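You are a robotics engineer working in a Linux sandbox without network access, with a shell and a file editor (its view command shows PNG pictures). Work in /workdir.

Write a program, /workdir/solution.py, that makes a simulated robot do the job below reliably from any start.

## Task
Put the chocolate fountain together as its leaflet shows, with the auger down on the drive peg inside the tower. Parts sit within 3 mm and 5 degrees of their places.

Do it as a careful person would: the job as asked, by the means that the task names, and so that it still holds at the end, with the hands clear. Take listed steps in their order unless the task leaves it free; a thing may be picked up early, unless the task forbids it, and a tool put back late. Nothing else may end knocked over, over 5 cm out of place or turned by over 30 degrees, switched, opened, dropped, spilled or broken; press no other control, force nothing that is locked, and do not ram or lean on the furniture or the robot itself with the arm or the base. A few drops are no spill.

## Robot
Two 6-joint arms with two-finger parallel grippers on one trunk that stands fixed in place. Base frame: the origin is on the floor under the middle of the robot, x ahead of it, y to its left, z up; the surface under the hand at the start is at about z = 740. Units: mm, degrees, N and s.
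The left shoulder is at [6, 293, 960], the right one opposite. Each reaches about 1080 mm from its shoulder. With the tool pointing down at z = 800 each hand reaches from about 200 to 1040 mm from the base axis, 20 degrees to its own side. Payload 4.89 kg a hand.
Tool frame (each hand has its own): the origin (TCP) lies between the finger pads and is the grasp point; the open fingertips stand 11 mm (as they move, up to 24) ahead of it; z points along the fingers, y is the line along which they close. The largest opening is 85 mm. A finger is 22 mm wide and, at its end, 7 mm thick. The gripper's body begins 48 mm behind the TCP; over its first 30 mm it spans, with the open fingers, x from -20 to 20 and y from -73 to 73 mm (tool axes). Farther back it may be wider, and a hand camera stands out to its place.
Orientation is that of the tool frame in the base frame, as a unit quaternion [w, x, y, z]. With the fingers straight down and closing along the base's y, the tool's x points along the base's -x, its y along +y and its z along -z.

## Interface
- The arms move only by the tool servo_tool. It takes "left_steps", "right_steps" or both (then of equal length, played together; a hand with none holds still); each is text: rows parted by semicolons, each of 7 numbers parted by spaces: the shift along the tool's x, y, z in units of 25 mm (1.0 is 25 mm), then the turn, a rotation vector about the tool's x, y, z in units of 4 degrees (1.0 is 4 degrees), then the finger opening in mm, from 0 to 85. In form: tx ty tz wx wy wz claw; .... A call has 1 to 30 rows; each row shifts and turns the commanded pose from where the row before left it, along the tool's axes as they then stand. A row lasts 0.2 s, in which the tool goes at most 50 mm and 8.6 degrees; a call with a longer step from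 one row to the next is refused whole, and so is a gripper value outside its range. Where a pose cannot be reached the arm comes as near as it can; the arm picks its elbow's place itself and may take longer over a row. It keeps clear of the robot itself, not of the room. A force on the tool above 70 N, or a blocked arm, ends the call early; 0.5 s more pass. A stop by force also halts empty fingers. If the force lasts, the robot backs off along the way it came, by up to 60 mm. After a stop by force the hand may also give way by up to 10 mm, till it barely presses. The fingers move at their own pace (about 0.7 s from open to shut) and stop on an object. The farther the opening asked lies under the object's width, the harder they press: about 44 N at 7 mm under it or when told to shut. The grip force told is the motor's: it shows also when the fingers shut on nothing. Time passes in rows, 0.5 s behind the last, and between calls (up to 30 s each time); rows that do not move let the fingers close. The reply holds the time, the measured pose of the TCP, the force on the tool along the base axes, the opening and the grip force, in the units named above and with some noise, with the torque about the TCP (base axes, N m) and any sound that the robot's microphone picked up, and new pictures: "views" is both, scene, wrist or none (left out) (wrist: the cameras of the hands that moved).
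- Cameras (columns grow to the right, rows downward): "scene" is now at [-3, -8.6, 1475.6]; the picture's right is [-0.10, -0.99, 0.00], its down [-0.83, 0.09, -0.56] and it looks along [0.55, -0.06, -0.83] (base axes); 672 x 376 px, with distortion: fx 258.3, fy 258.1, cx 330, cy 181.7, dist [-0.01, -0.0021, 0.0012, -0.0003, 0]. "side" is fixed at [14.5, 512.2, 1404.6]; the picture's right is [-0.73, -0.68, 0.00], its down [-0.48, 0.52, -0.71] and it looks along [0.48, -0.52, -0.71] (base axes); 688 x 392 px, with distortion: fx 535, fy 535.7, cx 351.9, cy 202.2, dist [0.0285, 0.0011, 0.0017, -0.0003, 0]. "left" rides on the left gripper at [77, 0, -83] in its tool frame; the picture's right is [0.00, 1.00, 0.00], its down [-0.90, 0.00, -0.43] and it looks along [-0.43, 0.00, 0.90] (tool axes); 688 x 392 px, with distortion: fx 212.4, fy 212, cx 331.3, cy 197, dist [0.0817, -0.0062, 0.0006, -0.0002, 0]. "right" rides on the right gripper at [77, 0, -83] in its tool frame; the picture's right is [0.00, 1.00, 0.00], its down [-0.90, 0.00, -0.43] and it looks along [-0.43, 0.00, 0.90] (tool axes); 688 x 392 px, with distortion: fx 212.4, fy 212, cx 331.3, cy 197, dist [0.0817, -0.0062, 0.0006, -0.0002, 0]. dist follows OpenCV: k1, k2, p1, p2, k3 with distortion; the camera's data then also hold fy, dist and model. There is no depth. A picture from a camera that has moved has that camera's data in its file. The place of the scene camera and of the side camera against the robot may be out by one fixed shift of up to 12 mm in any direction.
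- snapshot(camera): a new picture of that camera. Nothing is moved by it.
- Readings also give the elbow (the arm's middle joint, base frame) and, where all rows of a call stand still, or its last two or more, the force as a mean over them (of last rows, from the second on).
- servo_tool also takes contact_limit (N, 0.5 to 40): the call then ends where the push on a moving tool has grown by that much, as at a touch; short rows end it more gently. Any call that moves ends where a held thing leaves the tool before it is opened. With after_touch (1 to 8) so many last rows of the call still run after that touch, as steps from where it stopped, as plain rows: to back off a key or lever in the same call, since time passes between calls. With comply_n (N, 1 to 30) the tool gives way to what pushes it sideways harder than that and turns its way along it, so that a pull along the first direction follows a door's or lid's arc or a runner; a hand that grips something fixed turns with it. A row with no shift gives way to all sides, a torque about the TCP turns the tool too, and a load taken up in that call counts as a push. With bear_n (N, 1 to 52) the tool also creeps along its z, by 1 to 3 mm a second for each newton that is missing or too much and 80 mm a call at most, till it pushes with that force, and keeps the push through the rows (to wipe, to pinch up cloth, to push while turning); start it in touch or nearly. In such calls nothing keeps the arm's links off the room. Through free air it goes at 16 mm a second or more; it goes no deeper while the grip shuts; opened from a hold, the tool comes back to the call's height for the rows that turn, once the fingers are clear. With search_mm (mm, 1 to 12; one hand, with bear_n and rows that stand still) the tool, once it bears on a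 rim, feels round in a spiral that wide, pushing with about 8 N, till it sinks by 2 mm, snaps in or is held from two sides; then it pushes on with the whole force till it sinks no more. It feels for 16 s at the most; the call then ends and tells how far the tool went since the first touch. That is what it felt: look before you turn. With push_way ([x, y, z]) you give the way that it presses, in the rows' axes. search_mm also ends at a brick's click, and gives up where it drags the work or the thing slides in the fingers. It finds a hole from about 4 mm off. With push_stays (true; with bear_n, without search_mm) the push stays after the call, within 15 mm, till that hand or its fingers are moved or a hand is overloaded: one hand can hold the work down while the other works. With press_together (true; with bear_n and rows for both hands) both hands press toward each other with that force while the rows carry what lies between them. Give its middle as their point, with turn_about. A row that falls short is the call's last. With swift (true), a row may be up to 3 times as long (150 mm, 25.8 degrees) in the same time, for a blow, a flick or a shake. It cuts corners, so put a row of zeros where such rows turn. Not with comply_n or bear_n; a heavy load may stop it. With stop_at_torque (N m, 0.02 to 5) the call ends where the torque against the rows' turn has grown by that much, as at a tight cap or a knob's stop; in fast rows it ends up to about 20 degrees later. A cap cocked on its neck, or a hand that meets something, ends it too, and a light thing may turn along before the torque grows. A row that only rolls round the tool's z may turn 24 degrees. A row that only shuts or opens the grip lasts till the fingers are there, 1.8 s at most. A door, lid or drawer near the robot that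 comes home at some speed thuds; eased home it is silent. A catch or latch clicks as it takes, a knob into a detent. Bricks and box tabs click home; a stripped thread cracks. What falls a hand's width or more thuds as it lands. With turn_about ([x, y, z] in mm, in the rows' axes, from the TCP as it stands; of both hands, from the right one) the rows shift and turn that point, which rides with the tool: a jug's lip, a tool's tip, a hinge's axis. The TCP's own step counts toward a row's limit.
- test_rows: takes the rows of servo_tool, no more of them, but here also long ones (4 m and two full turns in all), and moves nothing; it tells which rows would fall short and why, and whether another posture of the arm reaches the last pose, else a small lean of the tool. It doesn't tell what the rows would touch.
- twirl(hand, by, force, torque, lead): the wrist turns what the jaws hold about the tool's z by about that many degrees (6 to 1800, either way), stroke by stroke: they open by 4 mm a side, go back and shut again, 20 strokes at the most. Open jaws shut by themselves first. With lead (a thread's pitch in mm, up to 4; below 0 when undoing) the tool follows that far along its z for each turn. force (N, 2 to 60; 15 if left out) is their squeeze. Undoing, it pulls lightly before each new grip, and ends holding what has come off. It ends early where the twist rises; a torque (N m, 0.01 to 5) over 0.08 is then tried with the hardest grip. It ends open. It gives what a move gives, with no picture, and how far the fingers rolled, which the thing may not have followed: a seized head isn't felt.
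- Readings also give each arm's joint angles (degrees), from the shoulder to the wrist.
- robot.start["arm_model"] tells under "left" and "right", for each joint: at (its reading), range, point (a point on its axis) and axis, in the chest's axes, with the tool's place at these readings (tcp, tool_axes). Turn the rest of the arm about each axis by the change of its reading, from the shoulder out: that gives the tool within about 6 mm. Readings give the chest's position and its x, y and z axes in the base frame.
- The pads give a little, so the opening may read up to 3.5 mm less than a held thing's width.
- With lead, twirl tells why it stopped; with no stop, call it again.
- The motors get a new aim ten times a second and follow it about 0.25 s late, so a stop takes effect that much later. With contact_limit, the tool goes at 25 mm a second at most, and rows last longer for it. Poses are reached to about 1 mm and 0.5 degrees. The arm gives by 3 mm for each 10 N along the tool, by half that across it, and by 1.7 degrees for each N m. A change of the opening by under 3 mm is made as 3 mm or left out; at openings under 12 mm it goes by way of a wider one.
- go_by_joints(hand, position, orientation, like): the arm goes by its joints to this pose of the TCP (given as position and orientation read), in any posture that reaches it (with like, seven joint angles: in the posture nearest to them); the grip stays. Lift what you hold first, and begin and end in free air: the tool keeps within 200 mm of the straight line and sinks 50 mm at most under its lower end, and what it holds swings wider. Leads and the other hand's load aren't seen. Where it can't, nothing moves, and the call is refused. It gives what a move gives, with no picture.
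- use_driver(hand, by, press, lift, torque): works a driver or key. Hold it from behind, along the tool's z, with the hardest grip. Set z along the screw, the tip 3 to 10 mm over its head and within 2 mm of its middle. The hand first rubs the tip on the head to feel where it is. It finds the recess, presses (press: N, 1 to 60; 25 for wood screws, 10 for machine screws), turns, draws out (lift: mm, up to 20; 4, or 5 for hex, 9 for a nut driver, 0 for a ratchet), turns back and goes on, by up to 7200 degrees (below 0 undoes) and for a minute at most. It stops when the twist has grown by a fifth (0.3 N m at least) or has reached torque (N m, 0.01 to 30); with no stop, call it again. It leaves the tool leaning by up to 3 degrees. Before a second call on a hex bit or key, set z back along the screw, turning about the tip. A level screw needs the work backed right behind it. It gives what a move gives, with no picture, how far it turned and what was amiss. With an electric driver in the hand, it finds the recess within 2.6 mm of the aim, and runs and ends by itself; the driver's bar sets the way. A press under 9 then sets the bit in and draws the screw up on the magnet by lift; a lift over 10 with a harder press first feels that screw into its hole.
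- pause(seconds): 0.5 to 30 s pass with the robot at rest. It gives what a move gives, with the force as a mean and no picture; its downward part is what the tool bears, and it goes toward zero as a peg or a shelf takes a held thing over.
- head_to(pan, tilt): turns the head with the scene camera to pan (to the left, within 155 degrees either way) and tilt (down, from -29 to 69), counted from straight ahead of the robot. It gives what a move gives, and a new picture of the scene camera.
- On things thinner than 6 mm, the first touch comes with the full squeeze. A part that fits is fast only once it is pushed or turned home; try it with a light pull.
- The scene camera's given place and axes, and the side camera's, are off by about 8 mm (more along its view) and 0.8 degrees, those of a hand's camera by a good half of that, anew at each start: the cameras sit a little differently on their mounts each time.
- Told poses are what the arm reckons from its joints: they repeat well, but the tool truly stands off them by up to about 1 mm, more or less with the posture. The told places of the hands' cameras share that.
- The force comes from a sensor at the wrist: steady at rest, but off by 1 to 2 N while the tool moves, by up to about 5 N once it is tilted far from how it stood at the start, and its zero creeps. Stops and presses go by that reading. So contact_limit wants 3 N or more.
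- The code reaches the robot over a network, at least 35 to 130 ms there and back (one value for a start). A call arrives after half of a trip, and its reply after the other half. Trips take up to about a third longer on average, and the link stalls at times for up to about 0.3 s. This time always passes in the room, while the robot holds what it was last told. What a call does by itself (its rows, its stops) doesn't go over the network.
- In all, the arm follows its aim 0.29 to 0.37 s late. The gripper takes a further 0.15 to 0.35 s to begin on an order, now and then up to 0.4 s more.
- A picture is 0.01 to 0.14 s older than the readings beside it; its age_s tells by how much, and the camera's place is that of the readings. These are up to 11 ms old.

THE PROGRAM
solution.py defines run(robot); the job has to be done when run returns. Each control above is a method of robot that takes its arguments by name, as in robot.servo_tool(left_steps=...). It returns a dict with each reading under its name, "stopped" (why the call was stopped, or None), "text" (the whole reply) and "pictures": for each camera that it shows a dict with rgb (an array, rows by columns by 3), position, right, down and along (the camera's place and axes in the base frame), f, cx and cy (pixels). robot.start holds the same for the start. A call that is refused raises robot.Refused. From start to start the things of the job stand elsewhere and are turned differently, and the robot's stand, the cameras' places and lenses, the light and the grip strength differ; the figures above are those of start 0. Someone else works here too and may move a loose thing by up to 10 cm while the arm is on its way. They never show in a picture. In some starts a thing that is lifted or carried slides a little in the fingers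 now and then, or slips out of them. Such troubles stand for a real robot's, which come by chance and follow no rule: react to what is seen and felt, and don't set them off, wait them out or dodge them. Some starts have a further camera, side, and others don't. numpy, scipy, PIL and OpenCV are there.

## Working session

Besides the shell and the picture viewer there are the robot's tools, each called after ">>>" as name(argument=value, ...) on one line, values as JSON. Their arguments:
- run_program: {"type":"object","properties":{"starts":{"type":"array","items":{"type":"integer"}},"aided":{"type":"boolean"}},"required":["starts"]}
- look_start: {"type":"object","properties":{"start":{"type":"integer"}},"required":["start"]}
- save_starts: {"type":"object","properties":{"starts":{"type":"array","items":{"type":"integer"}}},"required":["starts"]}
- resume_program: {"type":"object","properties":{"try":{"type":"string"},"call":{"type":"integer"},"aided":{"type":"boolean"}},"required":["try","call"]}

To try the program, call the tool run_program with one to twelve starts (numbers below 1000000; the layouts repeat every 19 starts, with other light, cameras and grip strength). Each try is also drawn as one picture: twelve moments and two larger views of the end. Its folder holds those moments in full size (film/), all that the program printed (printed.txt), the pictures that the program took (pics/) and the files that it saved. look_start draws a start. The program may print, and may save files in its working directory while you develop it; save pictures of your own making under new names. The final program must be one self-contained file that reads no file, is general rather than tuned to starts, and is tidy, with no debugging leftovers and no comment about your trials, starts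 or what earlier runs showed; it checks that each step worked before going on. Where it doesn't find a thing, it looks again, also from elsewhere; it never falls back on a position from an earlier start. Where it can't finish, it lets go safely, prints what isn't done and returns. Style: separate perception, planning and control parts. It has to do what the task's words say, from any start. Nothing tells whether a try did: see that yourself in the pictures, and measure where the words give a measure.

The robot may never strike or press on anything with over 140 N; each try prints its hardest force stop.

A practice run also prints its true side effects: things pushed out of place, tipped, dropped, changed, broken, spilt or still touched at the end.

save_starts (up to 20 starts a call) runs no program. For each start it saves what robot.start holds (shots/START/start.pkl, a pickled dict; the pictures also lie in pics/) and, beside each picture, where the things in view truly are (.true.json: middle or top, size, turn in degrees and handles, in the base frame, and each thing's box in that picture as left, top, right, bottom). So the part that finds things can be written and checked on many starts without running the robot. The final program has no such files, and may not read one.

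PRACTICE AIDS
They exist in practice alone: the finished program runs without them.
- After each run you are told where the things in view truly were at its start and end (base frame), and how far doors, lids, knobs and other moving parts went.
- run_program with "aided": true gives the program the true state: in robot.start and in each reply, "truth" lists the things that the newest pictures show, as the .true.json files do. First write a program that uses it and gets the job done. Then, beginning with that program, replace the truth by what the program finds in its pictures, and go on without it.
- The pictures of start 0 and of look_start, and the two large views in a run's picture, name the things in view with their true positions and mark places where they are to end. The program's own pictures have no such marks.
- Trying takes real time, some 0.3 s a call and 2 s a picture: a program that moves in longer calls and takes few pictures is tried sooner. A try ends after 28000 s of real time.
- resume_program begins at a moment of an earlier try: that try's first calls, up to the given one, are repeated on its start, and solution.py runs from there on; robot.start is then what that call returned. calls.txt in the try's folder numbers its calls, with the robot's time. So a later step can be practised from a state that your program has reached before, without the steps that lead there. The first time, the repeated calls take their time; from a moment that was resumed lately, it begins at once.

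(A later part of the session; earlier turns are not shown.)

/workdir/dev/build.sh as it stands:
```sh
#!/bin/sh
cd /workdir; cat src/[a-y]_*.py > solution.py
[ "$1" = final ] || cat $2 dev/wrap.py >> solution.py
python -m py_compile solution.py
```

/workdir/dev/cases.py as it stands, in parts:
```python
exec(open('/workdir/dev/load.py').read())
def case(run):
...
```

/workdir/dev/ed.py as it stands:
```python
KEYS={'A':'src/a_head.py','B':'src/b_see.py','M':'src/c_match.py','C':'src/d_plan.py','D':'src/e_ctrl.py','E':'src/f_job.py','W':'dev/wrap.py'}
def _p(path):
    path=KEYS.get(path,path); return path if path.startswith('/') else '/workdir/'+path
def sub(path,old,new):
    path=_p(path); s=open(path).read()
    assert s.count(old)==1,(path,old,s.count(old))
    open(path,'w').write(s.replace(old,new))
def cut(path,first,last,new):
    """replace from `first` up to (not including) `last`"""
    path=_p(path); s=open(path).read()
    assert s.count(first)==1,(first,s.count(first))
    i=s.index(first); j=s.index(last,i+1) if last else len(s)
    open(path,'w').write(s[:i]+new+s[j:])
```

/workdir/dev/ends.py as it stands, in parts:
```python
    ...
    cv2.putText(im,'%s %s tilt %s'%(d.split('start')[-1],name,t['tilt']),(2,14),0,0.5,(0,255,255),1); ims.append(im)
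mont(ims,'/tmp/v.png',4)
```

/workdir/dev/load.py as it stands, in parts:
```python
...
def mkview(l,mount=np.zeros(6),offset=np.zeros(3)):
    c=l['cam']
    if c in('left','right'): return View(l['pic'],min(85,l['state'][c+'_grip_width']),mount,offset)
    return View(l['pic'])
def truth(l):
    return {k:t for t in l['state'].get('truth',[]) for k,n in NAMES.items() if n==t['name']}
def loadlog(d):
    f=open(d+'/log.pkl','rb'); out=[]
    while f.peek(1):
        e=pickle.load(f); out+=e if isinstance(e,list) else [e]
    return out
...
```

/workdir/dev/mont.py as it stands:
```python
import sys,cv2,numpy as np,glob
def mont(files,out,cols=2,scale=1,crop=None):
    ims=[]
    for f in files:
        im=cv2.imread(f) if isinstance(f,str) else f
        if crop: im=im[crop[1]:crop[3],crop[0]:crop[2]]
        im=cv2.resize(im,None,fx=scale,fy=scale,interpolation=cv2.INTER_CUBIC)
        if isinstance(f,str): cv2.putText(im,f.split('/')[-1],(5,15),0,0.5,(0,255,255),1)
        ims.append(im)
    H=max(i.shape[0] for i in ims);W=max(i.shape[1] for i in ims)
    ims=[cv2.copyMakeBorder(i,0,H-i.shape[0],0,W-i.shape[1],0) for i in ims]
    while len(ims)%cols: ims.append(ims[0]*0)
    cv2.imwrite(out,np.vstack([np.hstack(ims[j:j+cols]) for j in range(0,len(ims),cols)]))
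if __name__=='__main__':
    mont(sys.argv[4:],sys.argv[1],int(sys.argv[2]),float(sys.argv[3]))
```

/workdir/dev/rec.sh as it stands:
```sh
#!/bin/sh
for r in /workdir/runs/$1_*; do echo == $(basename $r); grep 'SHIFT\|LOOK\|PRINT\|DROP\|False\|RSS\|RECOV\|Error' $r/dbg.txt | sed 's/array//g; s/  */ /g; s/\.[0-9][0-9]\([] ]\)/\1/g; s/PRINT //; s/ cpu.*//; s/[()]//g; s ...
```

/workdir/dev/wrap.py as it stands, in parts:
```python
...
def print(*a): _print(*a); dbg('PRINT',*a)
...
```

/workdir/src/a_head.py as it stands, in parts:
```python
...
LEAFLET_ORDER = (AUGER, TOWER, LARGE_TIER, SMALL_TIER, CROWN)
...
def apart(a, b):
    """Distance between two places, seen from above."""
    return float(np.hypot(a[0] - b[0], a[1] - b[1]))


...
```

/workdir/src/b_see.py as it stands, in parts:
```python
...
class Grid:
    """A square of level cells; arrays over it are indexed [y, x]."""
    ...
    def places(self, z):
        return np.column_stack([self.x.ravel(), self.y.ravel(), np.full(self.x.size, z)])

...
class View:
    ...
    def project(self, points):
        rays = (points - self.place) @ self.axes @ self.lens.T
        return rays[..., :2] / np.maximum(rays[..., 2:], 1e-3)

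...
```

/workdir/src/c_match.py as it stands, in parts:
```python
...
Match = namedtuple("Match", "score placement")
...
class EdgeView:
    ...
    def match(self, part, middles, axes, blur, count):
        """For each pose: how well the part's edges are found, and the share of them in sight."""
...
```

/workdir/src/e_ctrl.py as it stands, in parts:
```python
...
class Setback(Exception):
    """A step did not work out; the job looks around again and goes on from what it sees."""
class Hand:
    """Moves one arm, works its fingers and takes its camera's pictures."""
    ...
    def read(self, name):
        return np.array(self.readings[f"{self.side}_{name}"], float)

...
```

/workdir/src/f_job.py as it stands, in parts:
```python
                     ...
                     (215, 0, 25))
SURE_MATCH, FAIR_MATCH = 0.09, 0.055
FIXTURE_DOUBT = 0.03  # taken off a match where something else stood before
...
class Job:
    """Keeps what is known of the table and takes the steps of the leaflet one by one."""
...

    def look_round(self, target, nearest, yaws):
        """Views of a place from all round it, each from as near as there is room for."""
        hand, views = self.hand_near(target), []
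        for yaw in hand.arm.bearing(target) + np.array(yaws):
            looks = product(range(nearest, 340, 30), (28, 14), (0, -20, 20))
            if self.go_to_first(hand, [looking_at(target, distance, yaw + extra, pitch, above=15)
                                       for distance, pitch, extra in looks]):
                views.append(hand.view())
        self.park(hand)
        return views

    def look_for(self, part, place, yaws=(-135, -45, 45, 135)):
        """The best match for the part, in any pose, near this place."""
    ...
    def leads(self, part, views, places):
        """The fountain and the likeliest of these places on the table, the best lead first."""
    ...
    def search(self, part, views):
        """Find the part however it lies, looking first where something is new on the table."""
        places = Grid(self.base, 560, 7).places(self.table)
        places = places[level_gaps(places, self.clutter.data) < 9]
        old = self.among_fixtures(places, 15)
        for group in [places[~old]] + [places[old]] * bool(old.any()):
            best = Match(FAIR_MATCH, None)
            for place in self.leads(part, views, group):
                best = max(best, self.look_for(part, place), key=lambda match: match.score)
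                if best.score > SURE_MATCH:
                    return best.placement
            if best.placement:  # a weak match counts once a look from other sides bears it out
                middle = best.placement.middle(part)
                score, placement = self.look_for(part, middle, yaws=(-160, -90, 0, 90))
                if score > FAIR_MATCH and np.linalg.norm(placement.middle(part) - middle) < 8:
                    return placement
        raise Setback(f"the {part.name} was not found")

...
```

>>> run_program(starts=[200,201,202,203,204,205,206,207,208,209])

```text
start 200: the program ran to its end; ended at 354 s after 191 calls; force stops 0; side effects: none; picture: runs/026_start200/film.png
truly, at the start (base frame, mm): chocolate fountain base middle [494.0, 19.0, 787.0], turned -87.0 degrees; white auger middle [711.0, 198.0, 807.0], turned 0.0 degrees; fountain tower middle [684.0, 51.0, 808.0], turned -107.0 degrees; large fountain tier middle [456.0, 258.0, 761.0], turned -65.0 degrees; small fountain tier middle [486.0, -181.0, 758.0], turned 136.0 degrees; fountain crown middle [557.0, -332.0, 754.0], turned 57.0 degrees; drying peg middle [605.0, 170.0, 754.0], turned -90.0 degrees; piston rod middle [575.0, 480.0, 838.0], turned -90.0 degrees; coil spring middle [575.0, 420.0, 765.0], turned -90.0 degrees; brass thumb nut middle [485.0, 420.0, 756.0], turned 90.0 degrees; white parts board middle [530.0, 450.0, 765.0], turned -90.0 degrees; brass thumb nut middle [485.0, 480.0, 756.0], turned 90.0 degrees; fountain leaflet middle [871.0, -77.0, 873.0], turned -87.0 degrees
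truly, at the end (base frame, mm): chocolate fountain base middle [494.0, 19.0, 787.0], turned -87.0 degrees; white auger middle [494.0, 19.0, 875.0], turned -19.0 degrees; fountain tower middle [494.0, 19.0, 876.0], turned -92.0 degrees; large fountain tier middle [494.0, 19.0, 861.0], turned -94.0 degrees; small fountain tier middle [494.0, 20.0, 904.0], turned 151.0 degrees; fountain crown middle [494.0, 20.0, 946.0], turned 87.0 degrees; piston rod middle [575.0, 480.0, 838.0], turned -90.0 degrees; glaze depositor middle [505.0, 660.0, 842.0], turned -90.0 degrees; brass thumb nut middle [485.0, 480.0, 756.0], turned 90.0 degrees; coil spring middle [575.0, 420.0, 765.0], turned -90.0 degrees; white parts board middle [530.0, 450.0, 765.0], turned -90.0 degrees; brass thumb nut middle [485.0, 420.0, 756.0], turned 90.0 degrees; depositor leaflet middle [864.0, 660.0, 873.0], turned -90.0 degrees
The fountain is put together.

start 201: the program ran to its end; ended at 848 s after 464 calls; force stops 0; side effects: none; picture: runs/026_start201/film.png
truly, at the start (base frame, mm): chocolate fountain base middle [557.0, 17.0, 787.0], turned -86.0 degrees; white auger middle [717.0, -182.0, 807.0], turned -3.0 degrees; fountain tower middle [767.0, -54.0, 808.0], turned 1.0 degrees; large fountain tier middle [505.0, 272.0, 761.0], turned 117.0 degrees; small fountain tier middle [593.0, -258.0, 758.0], turned 30.0 degrees; fountain crown middle [516.0, -142.0, 754.0], turned 92.0 degrees; drying peg middle [655.0, 170.0, 754.0], turned -90.0 degrees; piston rod middle [625.0, 480.0, 838.0], turned -90.0 degrees; brass thumb nut middle [535.0, 420.0, 756.0], turned 90.0 degrees; coil spring middle [625.0, 420.0, 765.0], turned -90.0 degrees; white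 parts board middle [580.0, 450.0, 765.0], turned -90.0 degrees; brass thumb nut middle [535.0, 480.0, 756.0], turned 90.0 degrees
truly, at the end (base frame, mm): chocolate fountain base middle [557.0, 17.0, 787.0], turned -86.0 degrees; white auger middle [557.0, 17.0, 875.0], turned -18.0 degrees; fountain tower middle [557.0, 17.0, 876.0], turned 17.0 degrees; large fountain tier middle [557.0, 18.0, 861.0], turned 116.0 degrees; small fountain tier middle [557.0, 17.0, 904.0], turned 63.0 degrees; fountain crown middle [557.0, 17.0, 946.0], turned 77.0 degrees; piston rod middle [625.0, 480.0, 838.0], turned -90.0 degrees; glaze depositor middle [555.0, 660.0, 842.0], turned -90.0 degrees; brass thumb nut middle [535.0, 480.0, 756.0], turned 90.0 degrees; brass thumb nut middle [535.0, 420.0, 756.0], turned 90.0 degrees; white parts board middle [580.0, 450.0, 765.0], turned -90.0 degrees; coil spring middle [625.0, 420.0, 765.0], turned -90.0 degrees
Setback: the part slipped out of the fingers.
Setback: the part slipped out of the fingers.
Setback: the part slipped out of the fingers.
Setback: the part slipped out of the fingers.
The fountain is put together.

start 202: the program ran to its end; ended at 539 s after 298 calls; force stops 0; side effects: none; picture: runs/026_start202/film.png
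truly, at the start (base frame, mm): chocolate fountain base middle [505.0, -79.0, 787.0], turned -89.0 degrees; white auger middle [657.0, -176.0, 807.0], turned -19.0 degrees; fountain tower middle [590.0, -302.0, 808.0], turned 133.0 degrees; large fountain tier middle [454.0, 197.0, 761.0], turned -86.0 degrees; small fountain tier middle [433.0, -262.0, 758.0], turned -151.0 degrees; fountain crown middle [599.0, -421.0, 754.0], turned 123.0 degrees; drying peg middle [605.0, 70.0, 754.0], turned -90.0 degrees; fountain leaflet middle [871.0, -1.0, 873.0], turned -90.0 degrees
truly, at the end (base frame, mm): chocolate fountain base middle [505.0, -79.0, 787.0], turned -89.0 degrees; white auger middle [504.0, -79.0, 875.0], turned -21.0 degrees; fountain tower middle [504.0, -78.0, 876.0], turned 164.0 degrees; large fountain tier middle [505.0, -78.0, 861.0], turned -86.0 degrees; small fountain tier middle [505.0, -78.0, 904.0], turned -116.0 degrees; fountain crown middle [504.0, -79.0, 946.0], turned 151.0 degrees; piston rod middle [575.0, 380.0, 838.0], turned -90.0 degrees; glaze depositor middle [505.0, 560.0, 842.0], turned -90.0 degrees; brass thumb nut middle [485.0, 380.0, 756.0], turned 90.0 degrees; coil spring middle [575.0, 320.0, 765.0], turned -90.0 degrees; white parts board middle [530.0, 350.0, 765.0], turned -90.0 degrees; brass thumb nut middle [485.0, 320.0, 756.0], turned 90.0 degrees; depositor leaflet middle [863.0, 560.0, 873.0], turned -90.0 degrees
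Setback: the part slipped out of the fingers.
Setback: the large tier is not where it was seen.
The fountain is put together.

start 203: the program ran to its end; ended at 562 s after 270 calls; force stops 0; side effects: none; picture: runs/026_start203/film.png
truly, at the start (base frame, mm): chocolate fountain base middle [546.0, -165.0, 787.0], turned 98.0 degrees; white auger middle [503.0, 125.0, 754.0], turned -123.0 degrees; fountain tower middle [387.0, -109.0, 808.0], turned 26.0 degrees; large fountain tier middle [432.0, 60.0, 761.0], turned -44.0 degrees; small fountain tier middle [479.0, -441.0, 758.0], turned -82.0 degrees; fountain crown middle [541.0, -330.0, 754.0], turned -166.0 degrees; drying peg middle [646.0, 98.0, 754.0], turned -100.0 degrees
truly, at the end (base frame, mm): chocolate fountain base middle [546.0, -165.0, 787.0], turned 98.0 degrees; white auger middle [546.0, -165.0, 875.0], turned 166.0 degrees; fountain tower middle [546.0, -165.0, 876.0], turned 7.0 degrees; large fountain tier middle [547.0, -164.0, 861.0], turned -56.0 degrees; small fountain tier middle [546.0, -165.0, 904.0], turned -51.0 degrees; fountain crown middle [546.0, -165.0, 946.0], turned 150.0 degrees; piston rod middle [575.0, 380.0, 838.0], turned -90.0 degrees; coil spring middle [575.0, 320.0, 765.0], turned -90.0 degrees; brass thumb nut middle [485.0, 380.0, 756.0], turned 90.0 degrees; brass thumb nut middle [485.0, 320.0, 756.0], turned 90.0 degrees; white parts board middle [530.0, 350.0, 765.0], turned -90.0 degrees; glaze depositor middle [505.0, 560.0, 842.0], turned -90.0 degrees; drying peg middle [646.0, 98.0, 754.0], turned -100.0 degrees
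Setback: the part slipped out of the fingers.
The fountain is put together.

start 204: the program ran to its end; ended at 355 s after 189 calls; force stops 0; side effects: none; picture: runs/026_start204/film.png
truly, at the start (base frame, mm): chocolate fountain base middle [585.0, -40.0, 787.0], turned -90.0 degrees; white auger middle [732.0, 97.0, 807.0], turned 68.0 degrees; fountain tower middle [516.0, -221.0, 808.0], turned -2.0 degrees; large fountain tier middle [482.0, 185.0, 761.0], turned -115.0 degrees; small fountain tier middle [629.0, -348.0, 758.0], turned -176.0 degrees; fountain crown middle [663.0, -227.0, 754.0], turned 177.0 degrees; drying peg middle [655.0, 120.0, 754.0], turned -90.0 degrees; fountain leaflet middle [906.0, -13.0, 873.0], turned -89.0 degrees; piston rod middle [625.0, 430.0, 838.0], turned -90.0 degrees
truly, at the end (base frame, mm): chocolate fountain base middle [585.0, -40.0, 787.0], turned -90.0 degrees; white auger middle [585.0, -40.0, 875.0], turned 38.0 degrees; fountain tower middle [585.0, -39.0, 876.0], turned 14.0 degrees; large fountain tier middle [585.0, -40.0, 861.0], turned -131.0 degrees; small fountain tier middle [585.0, -39.0, 904.0], turned -145.0 degrees; fountain crown middle [585.0, -39.0, 946.0], turned -168.0 degrees; piston rod middle [625.0, 430.0, 838.0], turned -90.0 degrees; glaze depositor middle [555.0, 610.0, 842.0], turned -90.0 degrees; brass thumb nut middle [535.0, 430.0, 756.0], turned 90.0 degrees; brass thumb nut middle [535.0, 370.0, 756.0], turned 90.0 degrees; white parts board middle [580.0, 400.0, 765.0], turned -90.0 degrees; coil spring middle [625.0, 370.0, 765.0], turned -90.0 degrees
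The fountain is put together.

start 205: the program ran to its end; ended at 1204 s after 559 calls; force stops 1, the hardest at 70 N; side effects: none; picture: runs/026_start205/film.png
truly, at the start (base frame, mm): chocolate fountain base middle [586.0, -61.0, 787.0], turned -176.0 degrees; white auger middle [614.0, 36.0, 754.0], turned -118.0 degrees; fountain tower middle [606.0, -215.0, 808.0], turned -68.0 degrees; large fountain tier middle [371.0, 100.0, 761.0], turned 151.0 degrees; small fountain tier middle [451.0, -259.0, 758.0], turned 79.0 degrees; fountain crown middle [581.0, -347.0, 754.0], turned -3.0 degrees; drying peg middle [522.0, 127.0, 754.0], turned -76.0 degrees; fountain leaflet middle [838.0, -22.0, 873.0], turned -84.0 degrees; coil spring middle [525.0, 370.0, 765.0], turned -90.0 degrees; piston rod middle [525.0, 430.0, 838.0], turned -90.0 degrees; brass thumb nut middle [435.0, 370.0, 756.0], turned 90.0 degrees; white parts board middle [480.0, 400.0, 765.0], turned -90.0 degrees
truly, at the end (base frame, mm): chocolate fountain base middle [586.0, -61.0, 787.0], turned -176.0 degrees; white auger middle [586.0, -61.0, 875.0], turned 8.0 degrees; fountain tower middle [586.0, -61.0, 876.0], turned -12.0 degrees; large fountain tier middle [586.0, -62.0, 861.0], turned 151.0 degrees; small fountain tier middle [586.0, -61.0, 904.0], turned 110.0 degrees; fountain crown middle [586.0, -62.0, 946.0], turned -1.0 degrees; piston rod middle [525.0, 430.0, 838.0], turned -90.0 degrees; glaze depositor middle [455.0, 610.0, 842.0], turned -90.0 degrees; coil spring middle [525.0, 370.0, 765.0], turned -90.0 degrees; brass thumb nut middle [435.0, 430.0, 756.0], turned 90.0 degrees; white parts board middle [480.0, 400.0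, 765.0], turned -90.0 degrees; brass thumb nut middle [435.0, 370.0, 756.0], turned 90.0 degrees; depositor leaflet middle [814.0, 610.0, 873.0], turned -90.0 degrees
Setback: the part slipped out of the fingers.
Setback: the part slipped out of the fingers.
Setback: the part slipped out of the fingers.
Setback: the large tier is not where it was seen.
Setback: the crown is caught on something.
The fountain is put together.

start 206: the program ran to its end; ended at 444 s after 242 calls; force stops 0; side effects: none; picture: runs/026_start206/film.png
truly, at the start (base frame, mm): chocolate fountain base middle [387.0, 17.0, 787.0], turned -92.0 degrees; white auger middle [523.0, 108.0, 807.0], turned 124.0 degrees; fountain tower middle [495.0, -315.0, 808.0], turned -59.0 degrees; large fountain tier middle [302.0, 242.0, 761.0], turned -46.0 degrees; small fountain tier middle [323.0, -176.0, 758.0], turned -33.0 degrees; fountain crown middle [400.0, -328.0, 754.0], turned -45.0 degrees; fountain leaflet middle [703.0, -14.0, 873.0], turned -79.0 degrees; drying peg middle [455.0, 170.0, 754.0], turned -90.0 degrees
truly, at the end (base frame, mm): chocolate fountain base middle [387.0, 17.0, 787.0], turned -92.0 degrees; white auger middle [387.0, 17.0, 875.0], turned 35.0 degrees; fountain tower middle [386.0, 17.0, 876.0], turned -13.0 degrees; large fountain tier middle [387.0, 17.0, 861.0], turned -73.0 degrees; small fountain tier middle [387.0, 17.0, 904.0], turned -2.0 degrees; fountain crown middle [387.0, 17.0, 946.0], turned 0.0 degrees; piston rod middle [425.0, 480.0, 838.0], turned -90.0 degrees; glaze depositor middle [355.0, 660.0, 842.0], turned -90.0 degrees; depositor leaflet middle [714.0, 660.0, 873.0], turned -90.0 degrees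; coil spring middle [425.0, 420.0, 765.0], turned -90.0 degrees; white parts board middle [380.0, 450.0, 765.0], turned -90.0 degrees; brass thumb nut middle [335.0, 480.0, 756.0], turned 90.0 degrees; brass thumb nut middle [335.0, 420.0, 756.0], turned 90.0 degrees
Setback: the large tier is not where it was seen.
The fountain is put together.

start 207: the program ran to its end; ended at 1969 s after 928 calls; force stops 0; side effects: none; picture: runs/026_start207/film.png
truly, at the start (base frame, mm): chocolate fountain base middle [577.0, -10.0, 787.0], turned 0.0 degrees; white auger middle [780.0, 256.0, 807.0], turned 64.0 degrees; fountain tower middle [641.0, -296.0, 808.0], turned -150.0 degrees; large fountain tier middle [550.0, 195.0, 761.0], turned 119.0 degrees; small fountain tier middle [528.0, -213.0, 758.0], turned -99.0 degrees; fountain crown middle [780.0, -202.0, 754.0], turned 107.0 degrees; drying peg middle [705.0, 170.0, 754.0], turned -90.0 degrees; brass thumb nut middle [585.0, 420.0, 756.0], turned 90.0 degrees; coil spring middle [675.0, 420.0, 765.0], turned -90.0 degrees; piston rod middle [675.0, 480.0, 838.0], turned -90.0 degrees; white parts board middle [630.0, 450.0, 765.0], turned -90.0 degrees; brass thumb nut middle [585.0, 480.0, 756.0], turned 90.0 degrees
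truly, at the end (base frame, mm): chocolate fountain base middle [577.0, -10.0, 787.0], turned 0.0 degrees; white auger middle [577.0, -10.0, 875.0], turned 6.0 degrees; fountain tower middle [577.0, -10.0, 876.0], turned -118.0 degrees; large fountain tier middle [576.0, -11.0, 861.0], turned 103.0 degrees; small fountain tier middle [577.0, -11.0, 904.0], turned -69.0 degrees; fountain crown middle [815.0, -369.0, 754.0], turned -63.0 degrees; piston rod middle [675.0, 480.0, 838.0], turned -90.0 degrees; brass thumb nut middle [585.0, 480.0, 756.0], turned 90.0 degrees; glaze depositor middle [605.0, 660.0, 842.0], turned -90.0 degrees; brass thumb nut middle [585.0, 420.0, 756.0], turned 90.0 degrees; white parts board middle [630.0, 450.0, 765.0], turned -90.0 degrees; coil spring middle [675.0, 420.0, 765.0], turned -90.0 degrees
Setback: the small tier is not where it was seen.
Setback: the part slipped out of the fingers.
Setback: the crown was not found.
Setback: the crown was not found.
Setback: the crown was not found.
Setback: the crown was not found.
Setback: the crown was not found.
Setback: the crown was not found.
Not done, still to be fitted: crown

start 208: the program ran to its end; ended at 348 s after 192 calls; force stops 0; side effects: none; picture: runs/026_start208/film.png
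truly, at the start (base frame, mm): chocolate fountain base middle [465.0, -30.0, 787.0], turned 172.0 degrees; white auger middle [661.0, -15.0, 807.0], turned 164.0 degrees; fountain tower middle [642.0, 66.0, 808.0], turned 13.0 degrees; large fountain tier middle [453.0, 252.0, 761.0], turned 28.0 degrees; small fountain tier middle [450.0, -268.0, 758.0], turned 23.0 degrees; fountain crown middle [559.0, -232.0, 754.0], turned -179.0 degrees; drying peg middle [605.0, 170.0, 754.0], turned -90.0 degrees; fountain leaflet middle [839.0, -48.0, 873.0], turned -92.0 degrees; coil spring middle [575.0, 420.0, 765.0], turned -90.0 degrees; piston rod middle [575.0, 480.0, 838.0], turned -90.0 degrees; brass thumb nut middle [485.0, 420.0, 756.0], turned 90.0 degrees; white parts board middle [530.0, 450.0, 765.0], turned -90.0 degrees; brass thumb nut middle [485.0, 480.0, 756.0], turned 90.0 degrees
truly, at the end (base frame, mm): chocolate fountain base middle [465.0, -30.0, 787.0], turned 172.0 degrees; white auger middle [465.0, -30.0, 875.0], turned 120.0 degrees; fountain tower middle [464.0, -30.0, 876.0], turned -2.0 degrees; large fountain tier middle [464.0, -29.0, 861.0], turned -2.0 degrees; small fountain tier middle [464.0, -30.0, 904.0], turned 53.0 degrees; fountain crown middle [464.0, -30.0, 946.0], turned -149.0 degrees; piston rod middle [575.0, 480.0, 838.0], turned -90.0 degrees; glaze depositor middle [505.0, 660.0, 842.0], turned -90.0 degrees; brass thumb nut middle [485.0, 480.0, 756.0], turned 90.0 degrees; coil spring middle [575.0, 420.0, 765.0], turned -90.0 degrees; brass thumb nut middle [485.0, 420.0, 756.0], turned 90.0 degrees; white parts board middle [530.0, 450.0, 765.0], turned -90.0 degrees
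The fountain is put together.

start 209: the program ran to its end; ended at 440 s after 242 calls; force stops 0; side effects: none; picture: runs/026_start209/film.png
truly, at the start (base frame, mm): chocolate fountain base middle [467.0, 12.0, 787.0], turned -88.0 degrees; white auger middle [480.0, 171.0, 807.0], turned 154.0 degrees; fountain tower middle [638.0, -245.0, 808.0], turned 98.0 degrees; large fountain tier middle [370.0, 243.0, 761.0], turned 88.0 degrees; small fountain tier middle [402.0, -202.0, 758.0], turned 148.0 degrees; fountain crown middle [635.0, -60.0, 754.0], turned 25.0 degrees; drying peg middle [555.0, 170.0, 754.0], turned -90.0 degrees; fountain leaflet middle [818.0, -68.0, 873.0], turned -82.0 degrees
truly, at the end (base frame, mm): chocolate fountain base middle [467.0, 12.0, 787.0], turned -88.0 degrees; white auger middle [467.0, 12.0, 875.0], turned 159.0 degrees; fountain tower middle [468.0, 13.0, 876.0], turned 129.0 degrees; large fountain tier middle [468.0, 13.0, 861.0], turned 88.0 degrees; small fountain tier middle [467.0, 13.0, 904.0], turned 164.0 degrees; fountain crown middle [467.0, 13.0, 946.0], turned 11.0 degrees; piston rod middle [525.0, 480.0, 838.0], turned -90.0 degrees; glaze depositor middle [455.0, 660.0, 842.0], turned -90.0 degrees; coil spring middle [525.0, 420.0, 765.0], turned -90.0 degrees; brass thumb nut middle [435.0, 480.0, 756.0], turned 90.0 degrees; white parts board middle [480.0, 450.0, 765.0], turned -90.0 degrees; brass thumb nut middle [435.0, 420.0, 756.0], turned 90.0 degrees; depositor leaflet middle [814.0, 660.0, 873.0], turned -90.0 degrees
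Setback: the large tier is not where it was seen.
The fountain is put together.
```

```bash
cd /workdir; dev/rec.sh 026 | grep -v RSS | cut -c1-140 | awk '/^==/{p=($0~/start20[57]/)} p' | head -60; grep -B8 -A6 'caught on' runs/026_start205/dbg.txt | cut -c1-220
```

```text
== 026_start205
LOOK auger [586 -61. 819] -> 0.098 [615.52, 34.43, 758], 91 true None
SHIFT auger left grip [626 37 788 -98 -12 8] w 26.1 out [9 23. 24] top 907.0 end [635 247 786 -160. 0. -0] tilt 91 -> 90
LOOK auger [635 254 755] -> 0.136 [642.41, 253.97, 756], 90 true None
SHIFT auger left grip [641 186 767 -91 35 -0] w 14 out [0. 0. 35.] top 995.0 end [636 243 874 60 47 -27] tilt 90 -> 0
Setback: the part slipped out of the fingers.
LOOK auger [676 232 753] -> 0.151 [676.37, 231.46, 756], 90 true None
SHIFT auger left grip [676 230 787 53 -0 -0] w 26.1 out [0. 0. 35.] top 822.0 end [656 250 786 20. 0. -0] tilt 90 -> 90
LOOK auger [656 251 755] -> 0.136 [657.14, 253.33, 755], 90 true None
SHIFT auger left grip [652 185 773 93 25 -13] w 14 out [0. 0. 35.] top 905.0 end [495 253 874 0 -0 65. ] tilt 90 -> 0
Setback: the part slipped out of the fingers.
LOOK auger [659 249 753] -> 0.135 [659.03, 249.66, 755], 91 true None
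SHIFT auger left grip [657 181 772 -83 26 -12] w 14 out [0. 0. 35.] top 945.0 end [580 249 874 0 0 -65. ] tilt 91 -> 0
Setback: the part slipped out of the fingers.
LOOK auger [601 246 807] -> 0.125 [601.07, 246.4 , 809.1 ], 0 true None
Setback: the large tier is not where it was seen.
Setback: the crown is caught on something.
The fountain is put together.
== 026_start207
Setback: the small tier is not where it was seen.
Setback: the part slipped out of the fingers.
LOOK crown [576 -9 820. ] -> 0.085 [461.3 , 28.14, 757], 121 true None
LOOK crown [815 -364 754] -> 0.067 [813.42, -367.8 , 754], 172 true None
LOOK crown [461.3 28 757] again -> 0.049 [424.31, 21.52, 762. ], 81 true None
LOOK crown [858 147 763] -> 0.000 [858.78, 147.22, 777], 0 true None
LOOK crown [576 -9 820. ] -> 0.090 [462.14, 29.69, 758], 121 true None
LOOK crown [462 29 758] again -> 0.055 [510.62, -1.82, 767], 59 true None
Setback: the crown was not found.
LOOK crown [576 -9 820. ] -> 0.078 [462.1 , 29.54, 758], 122 true None
LOOK crown [817 -369 751] -> 0.071 [814.02, -367.89, 754], 172 true None
LOOK crown [462.1 29 758] again -> 0.052 [425.36, 21.16, 765], 102 true None
LOOK crown [861 161 766] -> 0.000 [861.45, 161.57, 780], 0 true None
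LOOK crown [576 -9 820. ] -> 0.084 [462.67, 32.54, 759], 121 true None
LOOK crown [462 32 759] again -> 0.054 [424.37, 27.02, 761], 79 true None
Setback: the crown was not found.
LOOK crown [576 -9 820. ] -> 0.081 [462.33, 30.68, 759], 121 true None
LOOK crown [815 -365.5 755] -> 0.077 [813.91, -368.05, 753], 172 true None
LOOK crown [462 30 759] again -> 0.053 [511.22, -4.36, 766.9 ], 57 true None
LOOK crown [863 222 756] -> 0.000 [863.57, 222.66, 770], 0 true None
LOOK crown [863.4 112 760] -> 0.000 [863.4 , 112.62, 774], 0 true None
LOOK crown [865 -91 762] -> 0.000 [865.67, -91.69, 776], 0 true None
LOOK crown [576 -9 820. ] -> 0.083 [462.04, 29.16, 759], 121 true None
LOOK crown [462 29 759] again -> 0.051 [425.4 , 23.24, 764], 79 true None
Setback: the crown was not found.
LOOK crown [576 -9 820. ] -> 0.084 [461.5 , 28.21, 757], 121 true None
LOOK crown [812 -361 758] -> 0.074 [815.61, -368.34, 759], 168 true None
LOOK crown [461.5 28 757] again -> 0.058 [423.25, 23.12, 757], 78 true None
LOOK crown [862 112 757] -> 0.000 [862.63, 112.53, 771], 0 true None
LOOK crown [863 -91 764] -> 0.000 [863.35, -91.59, 778], 0 true None
LOOK crown [576 -9 820. ] -> 0.086 [461.89, 28.03, 758.8 ], 121 true None
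LOOK crown [461 28 758.8 ] again -> 0.059 [424.01, 23.46, 760], 79 true None
Setback: the crown was not found.
LOOK crown [576 -9 820. ] -> 0.086 [461.31, 26.14, 757], 121 true None
LOOK crown [818 -368 753] -> 0.074 [814.01, -367.86, 753], 171 true None
LOOK crown [461 26 757] again -> 0.057 [505.39, 5.96, 776], 63 true None
LOOK crown [864.4 138 759] -> 0.000 [864.4 , 138.79, 773], 0 true None
LOOK crown [863 190 759] -> 0.000 [863.34, 190.45, 773], 0 true None
LOOK crown [869.7 468 769] -> 0.000 [869.7 , 468.81, 783], 0 true None
LOOK crown [576 -9 820. ] -> 0.082 [462.13, 29.33, 759], 121 true None
LOOK crown [462 29 759] again -> 0.052 [424.42, 23.14, 762], 80 true None
    measure_standing (crown,[ 582.74 -346.5   739.96]) -> ([ 582.81 -347.33  739.25],1.00)
477 t 1012.6 fit/take/go/follow r  [581.5, -346.1, 930.6] w 84.8 F [-0.1, 0.8, 0.9]    
478 t 1017.7 fit/take/approach/feel r {'contact_limit': 5.0} [581.5, -345.8, 822.4] w 84.8 F [0.1, 1.0, 1.8] [-0.16, 0.04, -0.04]   
    pic #107
    measure_standing (crown,[ 582.81 -347.33  739.96]) -> ([ 582.62 -347.44  738.39],1.00)
481 t 1022.2 fit/take/approach/feel r {'contact_limit': 5.0} [580.9, -345.5, 764.8] w 84.8 F [-0.3, 0.1, 1.6] [-0.04, -0.07, -0.05]   
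482 t 1024.7 clasp/clasp/grip r  [580.9, -345.5, 765.0] w 55.1 F [-0.1, 0.2, 1.3]    
483 t 1026.8 fit/take/draw_out/feel r {'contact_limit': 14} [580.8, -345.2, 786.4] w 55.1 F [0.3, 0.8, 1.1] [-0.08, 0.04, -0.05]  stopped in row 7 (right hand): the force on the tool passed  
PRINT Setback: the crown is caught on something.
484 t 1028.1 withdraw/put_down/go/follow r  [580.9, -346.0, 794.1] w 0.0 F [-0.3, 0.2, 1.1]    
485 t 1031.3 withdraw/park/rise/follow r  [581.2, -345.9, 999.5] w 0.0 F [-0.1, -0.1, 0.5]    
486 t 1033.2 withdraw/park/go_to_first/follow r  [519.4, -439.4, 1079.8] w 85.3 F [0.3, 0.9, 0.7]    
487 t 1034.5 withdraw/park/go_to_first/follow l  [521.0, 469.2, 1079.7] w 85.3 F [-0.5, 0.6, -0.5]    
488 t 1037.5 survey/sweep/go_to_first/follow l  [437.9, 128.1, 1059.2] w 85.3 F [-0.8, 0.3, -0.2]    
    pic #108
```

```bash
cd /workdir && cat > /tmp/e.py <<'E'
exec(open('/workdir/dev/ed.py').read())
cut('E','''            best = Match(FAIR_MATCH, None)
''','''        raise Setback(f"the {part.name} was not found")''','''            matches = []
            for place in self.leads(part, views, group):
                matches.append(self.look_for(part, place))
                if matches[-1].score > SURE_MATCH:
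                    return matches[-1].placement
            for score, placement in sorted(matches, key=lambda match: -match.score):
                if score > FAIR_MATCH:  # it counts once a look from other sides bears it out
                    middle = placement.middle(part)
                    score, placement = self.look_for(part, middle, yaws=(-160, -90, 0, 90))
                    if score > FAIR_MATCH and np.linalg.norm(placement.middle(part) - middle) < 8:
                        return placement
''')
sub('E','SURE_MATCH, FAIR_MATCH = 0.09, 0.055','SURE_MATCH, FAIR_MATCH = 0.1, 0.055')
E
python /tmp/e.py; dev/build.sh; grep -B5 -A5 'slipped' runs/026_start207/dbg.txt | cut -c1-200; grep -h 'LOOK' runs/0{17,18,25,26}_*/dbg.txt | grep 'true (' | python -c "
import sys,re,numpy as np
T=[];F=[]
for l in sys.stdin:
    m=re.search(r'LOOK (.*?) \[.*-> (\S+) \(array\(\[(.*?)\]\), (\d+)\) true \(array\(\[(.*?)\]\), (\d+)',l)
    if not m: continue
    a=np.array(eval(m[3]));b=np.array(eval(m[5]))
    (T if np.linalg.norm(a-b)<10 else F).append((float(m[2]),m[1][:2],int(m[6])))
print(sorted(T)); print(sorted(F)[-12:])"
```

```text
223 t 397.9 fit/take/approach/feel r {'contact_limit': 5.0} [780.0, -202.3, 764.6] w 84.7 F [0.1, 0.0, 0.9] [0.01, 0.0, 0.01]   
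224 t 399.2 fit/take/approach/settle r  [781.1, -202.4, 764.9] w 84.7 F [-0.1, 0.0, 0.0]    
225 t 401.7 clasp/clasp/grip r  [781.1, -202.4, 765.2] w 53.5 F [-0.1, 0.6, 0.5]    
226 t 403.9 fit/take/draw_out/feel r {'contact_limit': 14} [780.8, -202.6, 800.0] w 53.5 F [0.0, -0.5, -0.5] [0.08, -0.01, -0.02]   
227 t 406.8 fit/bring_over/go/follow r  [780.8, -202.8, 994.6] w 0.0 F [-0.1, -0.1, -0.1]   stopped in row 12 (right hand): the held thing left the tool 
PRINT Setback: the part slipped out of the fingers.
228 t 409.7 withdraw/park/go_to_first/follow r  [521.8, -391.6, 1078.9] w 85.2 F [0.4, 0.0, -0.2]    
229 t 411.0 withdraw/park/go_to_first/follow l  [519.8, 521.1, 1079.9] w 85.2 F [-0.4, 0.0, 0.0]    
230 t 413.9 survey/sweep/go_to_first/follow l  [427.7, 180.2, 1058.8] w 85.2 F [-0.2, 0.4, 0.5]    
    pic #52
233 t 416.9 survey/sweep/go_to_first/follow l  [576.1, 231.4, 1059.4] w 85.2 F [-0.8, 0.3, 0.2]    
[(0.054, 'to', 180), (0.056, 'to', 180), (0.056, 'to', 180), (0.065, 'to', 180), (0.067, 'to', 18), (0.075, 'to', 18), (0.076, 'la', 0), (0.076, 'to', 90), (0.079, 'to', 90), (0.079, 'to', 90), (0.08, 'to', 18), (0.084, 'to', 90), (0.085, 'to', 90), (0.086, 'cr', 180), (0.089, 'la', 0), (0.089, 'to', 90), (0.093, 'cr', 81), (0.093, 'to', 18), (0.095, 'la', 0), (0.095, 'la', 6), (0.095, 'to', 90), (0.096, 'la', 0), (0.097, 'to', 90), (0.098, 'sm', 0), (0.1, 'to', 90), (0.102, 'la', 0), (0.105, 'la', 112), (0.106, 'au', 87), (0.106, 'sm', 0), (0.106, 'sm', 0), (0.108, 'sm', 0), (0.109, 'au', 15), (0.109, 'la', 0), (0.11, 'au', 0), (0.111, 'sm', 0), (0.111, 'sm', 0), (0.112, 'to', 90), (0.113, 'sm', 0), (0.113, 'sm', 0), (0.115, 'au', 0), (0.115, 'cr', 180), (0.116, 'sm', 0), (0.116, 'sm', 180), (0.117, 'au', 84), (0.117, 'cr', 81), (0.118, 'au', 0), (0.123, 'au',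 0), (0.123, 'au', 90), (0.124, 'au', 87), (0.125, 'au', 0), (0.128, 'au', 89), (0.13, 'sm', 91), (0.132, 'au', 89), (0.132, 'au', 92), (0.132, 'cr', 81), (0.136, 'cr', 0), (0.137, 'au', 90), (0.138, 'cr', 180), (0.14, 'au', 90), (0.142, 'au', 90), (0.143, 'au', 90), (0.145, 'au', 90), (0.145, 'au', 90), (0.147, 'au', 0), (0.151, 'au', 90), (0.151, 'au', 90), (0.155, 'cr', 0), (0.155, 'cr', 81), (0.158, 'au', 90), (0.163, 'cr', 0)]
[(0.055, 'to', 0), (0.057, 'to', 0), (0.058, 'to', 90), (0.059, 'sm', 0), (0.059, 'to', 18), (0.061, 'to', 18), (0.062, 'sm', 0), (0.064, 'to', 18), (0.066, 'la', 6), (0.066, 'to', 18), (0.068, 'la', 0), (0.07, 'to', 18)]
```

```bash
cd /workdir && cat > dev/mkresume.py <<'E'
# usage: mkresume.py RUN K  -> prints an extra that restores the job's state from the K-th dumped state
import sys,glob,pickle,numpy as np,zlib,base64
fs=sorted(glob.glob('/workdir/runs/%s/state*'%sys.argv[1]),key=lambda f:int(f.split('state')[-1][:-4]))
st=pickle.load(open(fs[int(sys.argv[2])],'rb')); print('#',[f.split('/')[-1] for f in fs],st['fitted'])
s0=pickle.load(open('/workdir/shots/%d/start.pkl'%(int(sys.argv[1].split('start')[1])%19),'rb'))
pk=lambda a: None if a is None else np.int16(np.round(a)).tolist()
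d=dict(base=st['base'].tolist(),front=st['front'],wall=st['wall'],fitted=st['fitted'],mounts=[(m.tolist(),o.tolist()) for m,o in st['mounts']],
  fix=None if st['fixtures'] is None else pk(np.unique(st['fixtures'][:,:2].round(),axis=0)),model=s0['arm_model'])
print('import base64,zlib,pickle\n_S=pickle.loads(zlib.decompress(base64.b64decode(%r)))'%base64.b64encode(zlib.compress(pickle.dumps(d))))
print('''
def _fb(s):
    s.base=np.array(_S['base']); s.front=_S['front']; s.wall=_S['wall']; s.fitted=[p for p in LEAFLET_ORDER if p.name in _S['fitted']]
    s.fixtures=None if _S['fix'] is None else np.column_stack([np.array(_S['fix'],float),np.full(len(_S['fix']),745.0)])
    for h,(m,o) in zip(s.hands,_S['mounts']): h.mount=np.array(m); h.offset=np.array(o)
    s.calibrated=list(s.hands); s.clutter=cKDTree(Grid(s.base,700,14).places(s.table+138))
Job.find_base=_fb
_sv=Job.survey
Job.survey=lambda s,n: _sv(s,n+1)
_hi=Hand.__init__
def _hinit(s,robot,side,readings):
    robot.start.setdefault('arm_model',_S['model']); _hi(s,robot,side,readings)
Hand.__init__=_hinit
''')
E
python dev/mkresume.py 026_start207 2 > /tmp/x.py; head -1 /tmp/x.py; dev/build.sh dev /tmp/x.py
```

```text
# ['state26.pkl', 'state47.pkl', 'state62.pkl', 'state92.pkl', 'state123.pkl', 'state154.pkl', 'state184.pkl', 'state216.pkl'] ['auger', 'tower', 'large tier', 'small tier']
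```

>>> resume_program(try="026_start207", call=228, aided=true)

```text
start 207: the program ran to its end; ended at 1214 s after 360 calls; force stops 0; side effects: none; picture: runs/027_start207/film.png
truly, at the start (base frame, mm): chocolate fountain base middle [577.0, -10.0, 787.0], turned 0.0 degrees; white auger middle [780.0, 256.0, 807.0], turned 64.0 degrees; fountain tower middle [641.0, -296.0, 808.0], turned -150.0 degrees; large fountain tier middle [550.0, 195.0, 761.0], turned 119.0 degrees; small fountain tier middle [528.0, -213.0, 758.0], turned -99.0 degrees; fountain crown middle [780.0, -202.0, 754.0], turned 107.0 degrees; drying peg middle [705.0, 170.0, 754.0], turned -90.0 degrees; brass thumb nut middle [585.0, 420.0, 756.0], turned 90.0 degrees; coil spring middle [675.0, 420.0, 765.0], turned -90.0 degrees; piston rod middle [675.0, 480.0, 838.0], turned -90.0 degrees; white parts board middle [630.0, 450.0, 765.0], turned -90.0 degrees; brass thumb nut middle [585.0, 480.0, 756.0], turned 90.0 degrees
truly, at the end (base frame, mm): chocolate fountain base middle [577.0, -10.0, 787.0], turned 0.0 degrees; white auger middle [577.0, -10.0, 875.0], turned 6.0 degrees; fountain tower middle [577.0, -10.0, 876.0], turned -118.0 degrees; large fountain tier middle [576.0, -11.0, 861.0], turned 103.0 degrees; small fountain tier middle [577.0, -11.0, 904.0], turned -69.0 degrees; fountain crown middle [577.0, -11.0, 946.0], turned 5.0 degrees; piston rod middle [675.0, 480.0, 838.0], turned -90.0 degrees; brass thumb nut middle [585.0, 480.0, 756.0], turned 90.0 degrees; glaze depositor middle [605.0, 660.0, 842.0], turned -90.0 degrees; brass thumb nut middle [585.0, 420.0, 756.0], turned 90.0 degrees; white parts board middle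 [630.0, 450.0, 765.0], turned -90.0 degrees; coil spring middle [675.0, 420.0, 765.0], turned -90.0 degrees
Setback: the crown was not found.
Setback: the part slipped out of the fingers.
The fountain is put together.
```

```bash
cd /workdir; dev/rec.sh 027; cat > /tmp/t.py <<'E'
exec(open('/workdir/dev/load.py').read())
log=loadlog('/workdir/runs/027_start207')
ims=[]
for i,l in enumerate(log):
    t=truth(l).get('crown')
    if 'look_round' in l['tag'] and t and apart(t['centre'],[815,-369])<8:
        v=mkview(l); P=np.array(t['centre']); px=v.project(P).astype(int)
        if np.linalg.norm(P-v.place)>380: continue
        im=cv2.copyMakeBorder(np.array(l['pic']['rgb']),200,200,200,200,0)[px[1]+200-60:px[1]+200+60,px[0]+200-80:px[0]+200+80]
        im=cv2.resize(im,None,fx=2,fy=2,interpolation=cv2.INTER_CUBIC)[...,::-1].copy()
        cv2.putText(im,'%d d%.0f'%(i,np.linalg.norm(P-v.place)),(2,14),0,0.5,(0,255,255),1); ims.append(im)
mont(ims[:12],'/tmp/v.png',4)
E
OMP_NUM_THREADS=1 python /tmp/t.py
```

```text
== 027_start207
LOOK crown [576 -9 820. ] -> 0.079 [461.38, 23.82, 757], 60 true [815., -369., 754.], 180
LOOK crown [819 -370 748] -> 0.078 [812.85, -367.06, 746], 21 true [815., -369., 754.], 180
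LOOK crown [461 23 757] again -> 0.049 [423.85, 19.34, 760], 79 true [815., -369., 754.], 180
LOOK crown [812 -367 746] again -> 0.080 [814.28, -368.13, 756], 176 true [815., -369., 754.], 180
LOOK crown [860 62 763] -> 0.000 [860.71, 62.36, 777], 0 true [815., -369., 754.], 180
LOOK crown [858 163 765] -> 0.000 [858.14, 163.76, 779], 0 true [815., -369., 754.], 180
LOOK crown [576 -9 820. ] -> 0.077 [462.62, 32.37, 759], 60 true [815., -369., 754.], 180
LOOK crown [462 32 759] again -> 0.062 [506.38, 6.59, 774], 63 true [815., -369., 754.], 180
Setback: the crown was not found.
LOOK crown [576 -9 820. ] -> 0.080 [460.75, 28.16, 756], 121 true [815., -369., 754.], 180
LOOK crown [816 -368 752.5 ] -> 0.071 [813.96, -367.99, 753], 171 true [815., -369., 754.], 180
LOOK crown [460 28 756] again -> 0.049 [424.64, 21.82, 762.7 ], 80 true [815., -369., 754.], 180
LOOK crown [813 -367 753] again -> 0.071 [814.01, -368.2 , 752], 172 true [815., -369., 754.], 180
SHIFT crown right grip [810 -363.4 775 -55 -34 -24] w 44 out [0. 0. 35.] top 811.0 end [802 -328 768 120. -45 -25] tilt 172 -> 78
LOOK crown [814 -348.2 764] -> 0.129 [821.43, -341.45, 766], 82 true [822., -342., 765.], 81
SHIFT crown right grip [831 -352 778 -58 1 18] w 54.5 out [0. 0. 35.] top 814.0 end [821 -341 781 -59 -34 -20] tilt 82 -> 30
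Setback: the part slipped out of the fingers.
LOOK crown [757 -58 753] -> 0.146 [755.71, -57.82, 755], 1 true [757., -58., 754.], 0
The fountain is put together.
RSS 371
```

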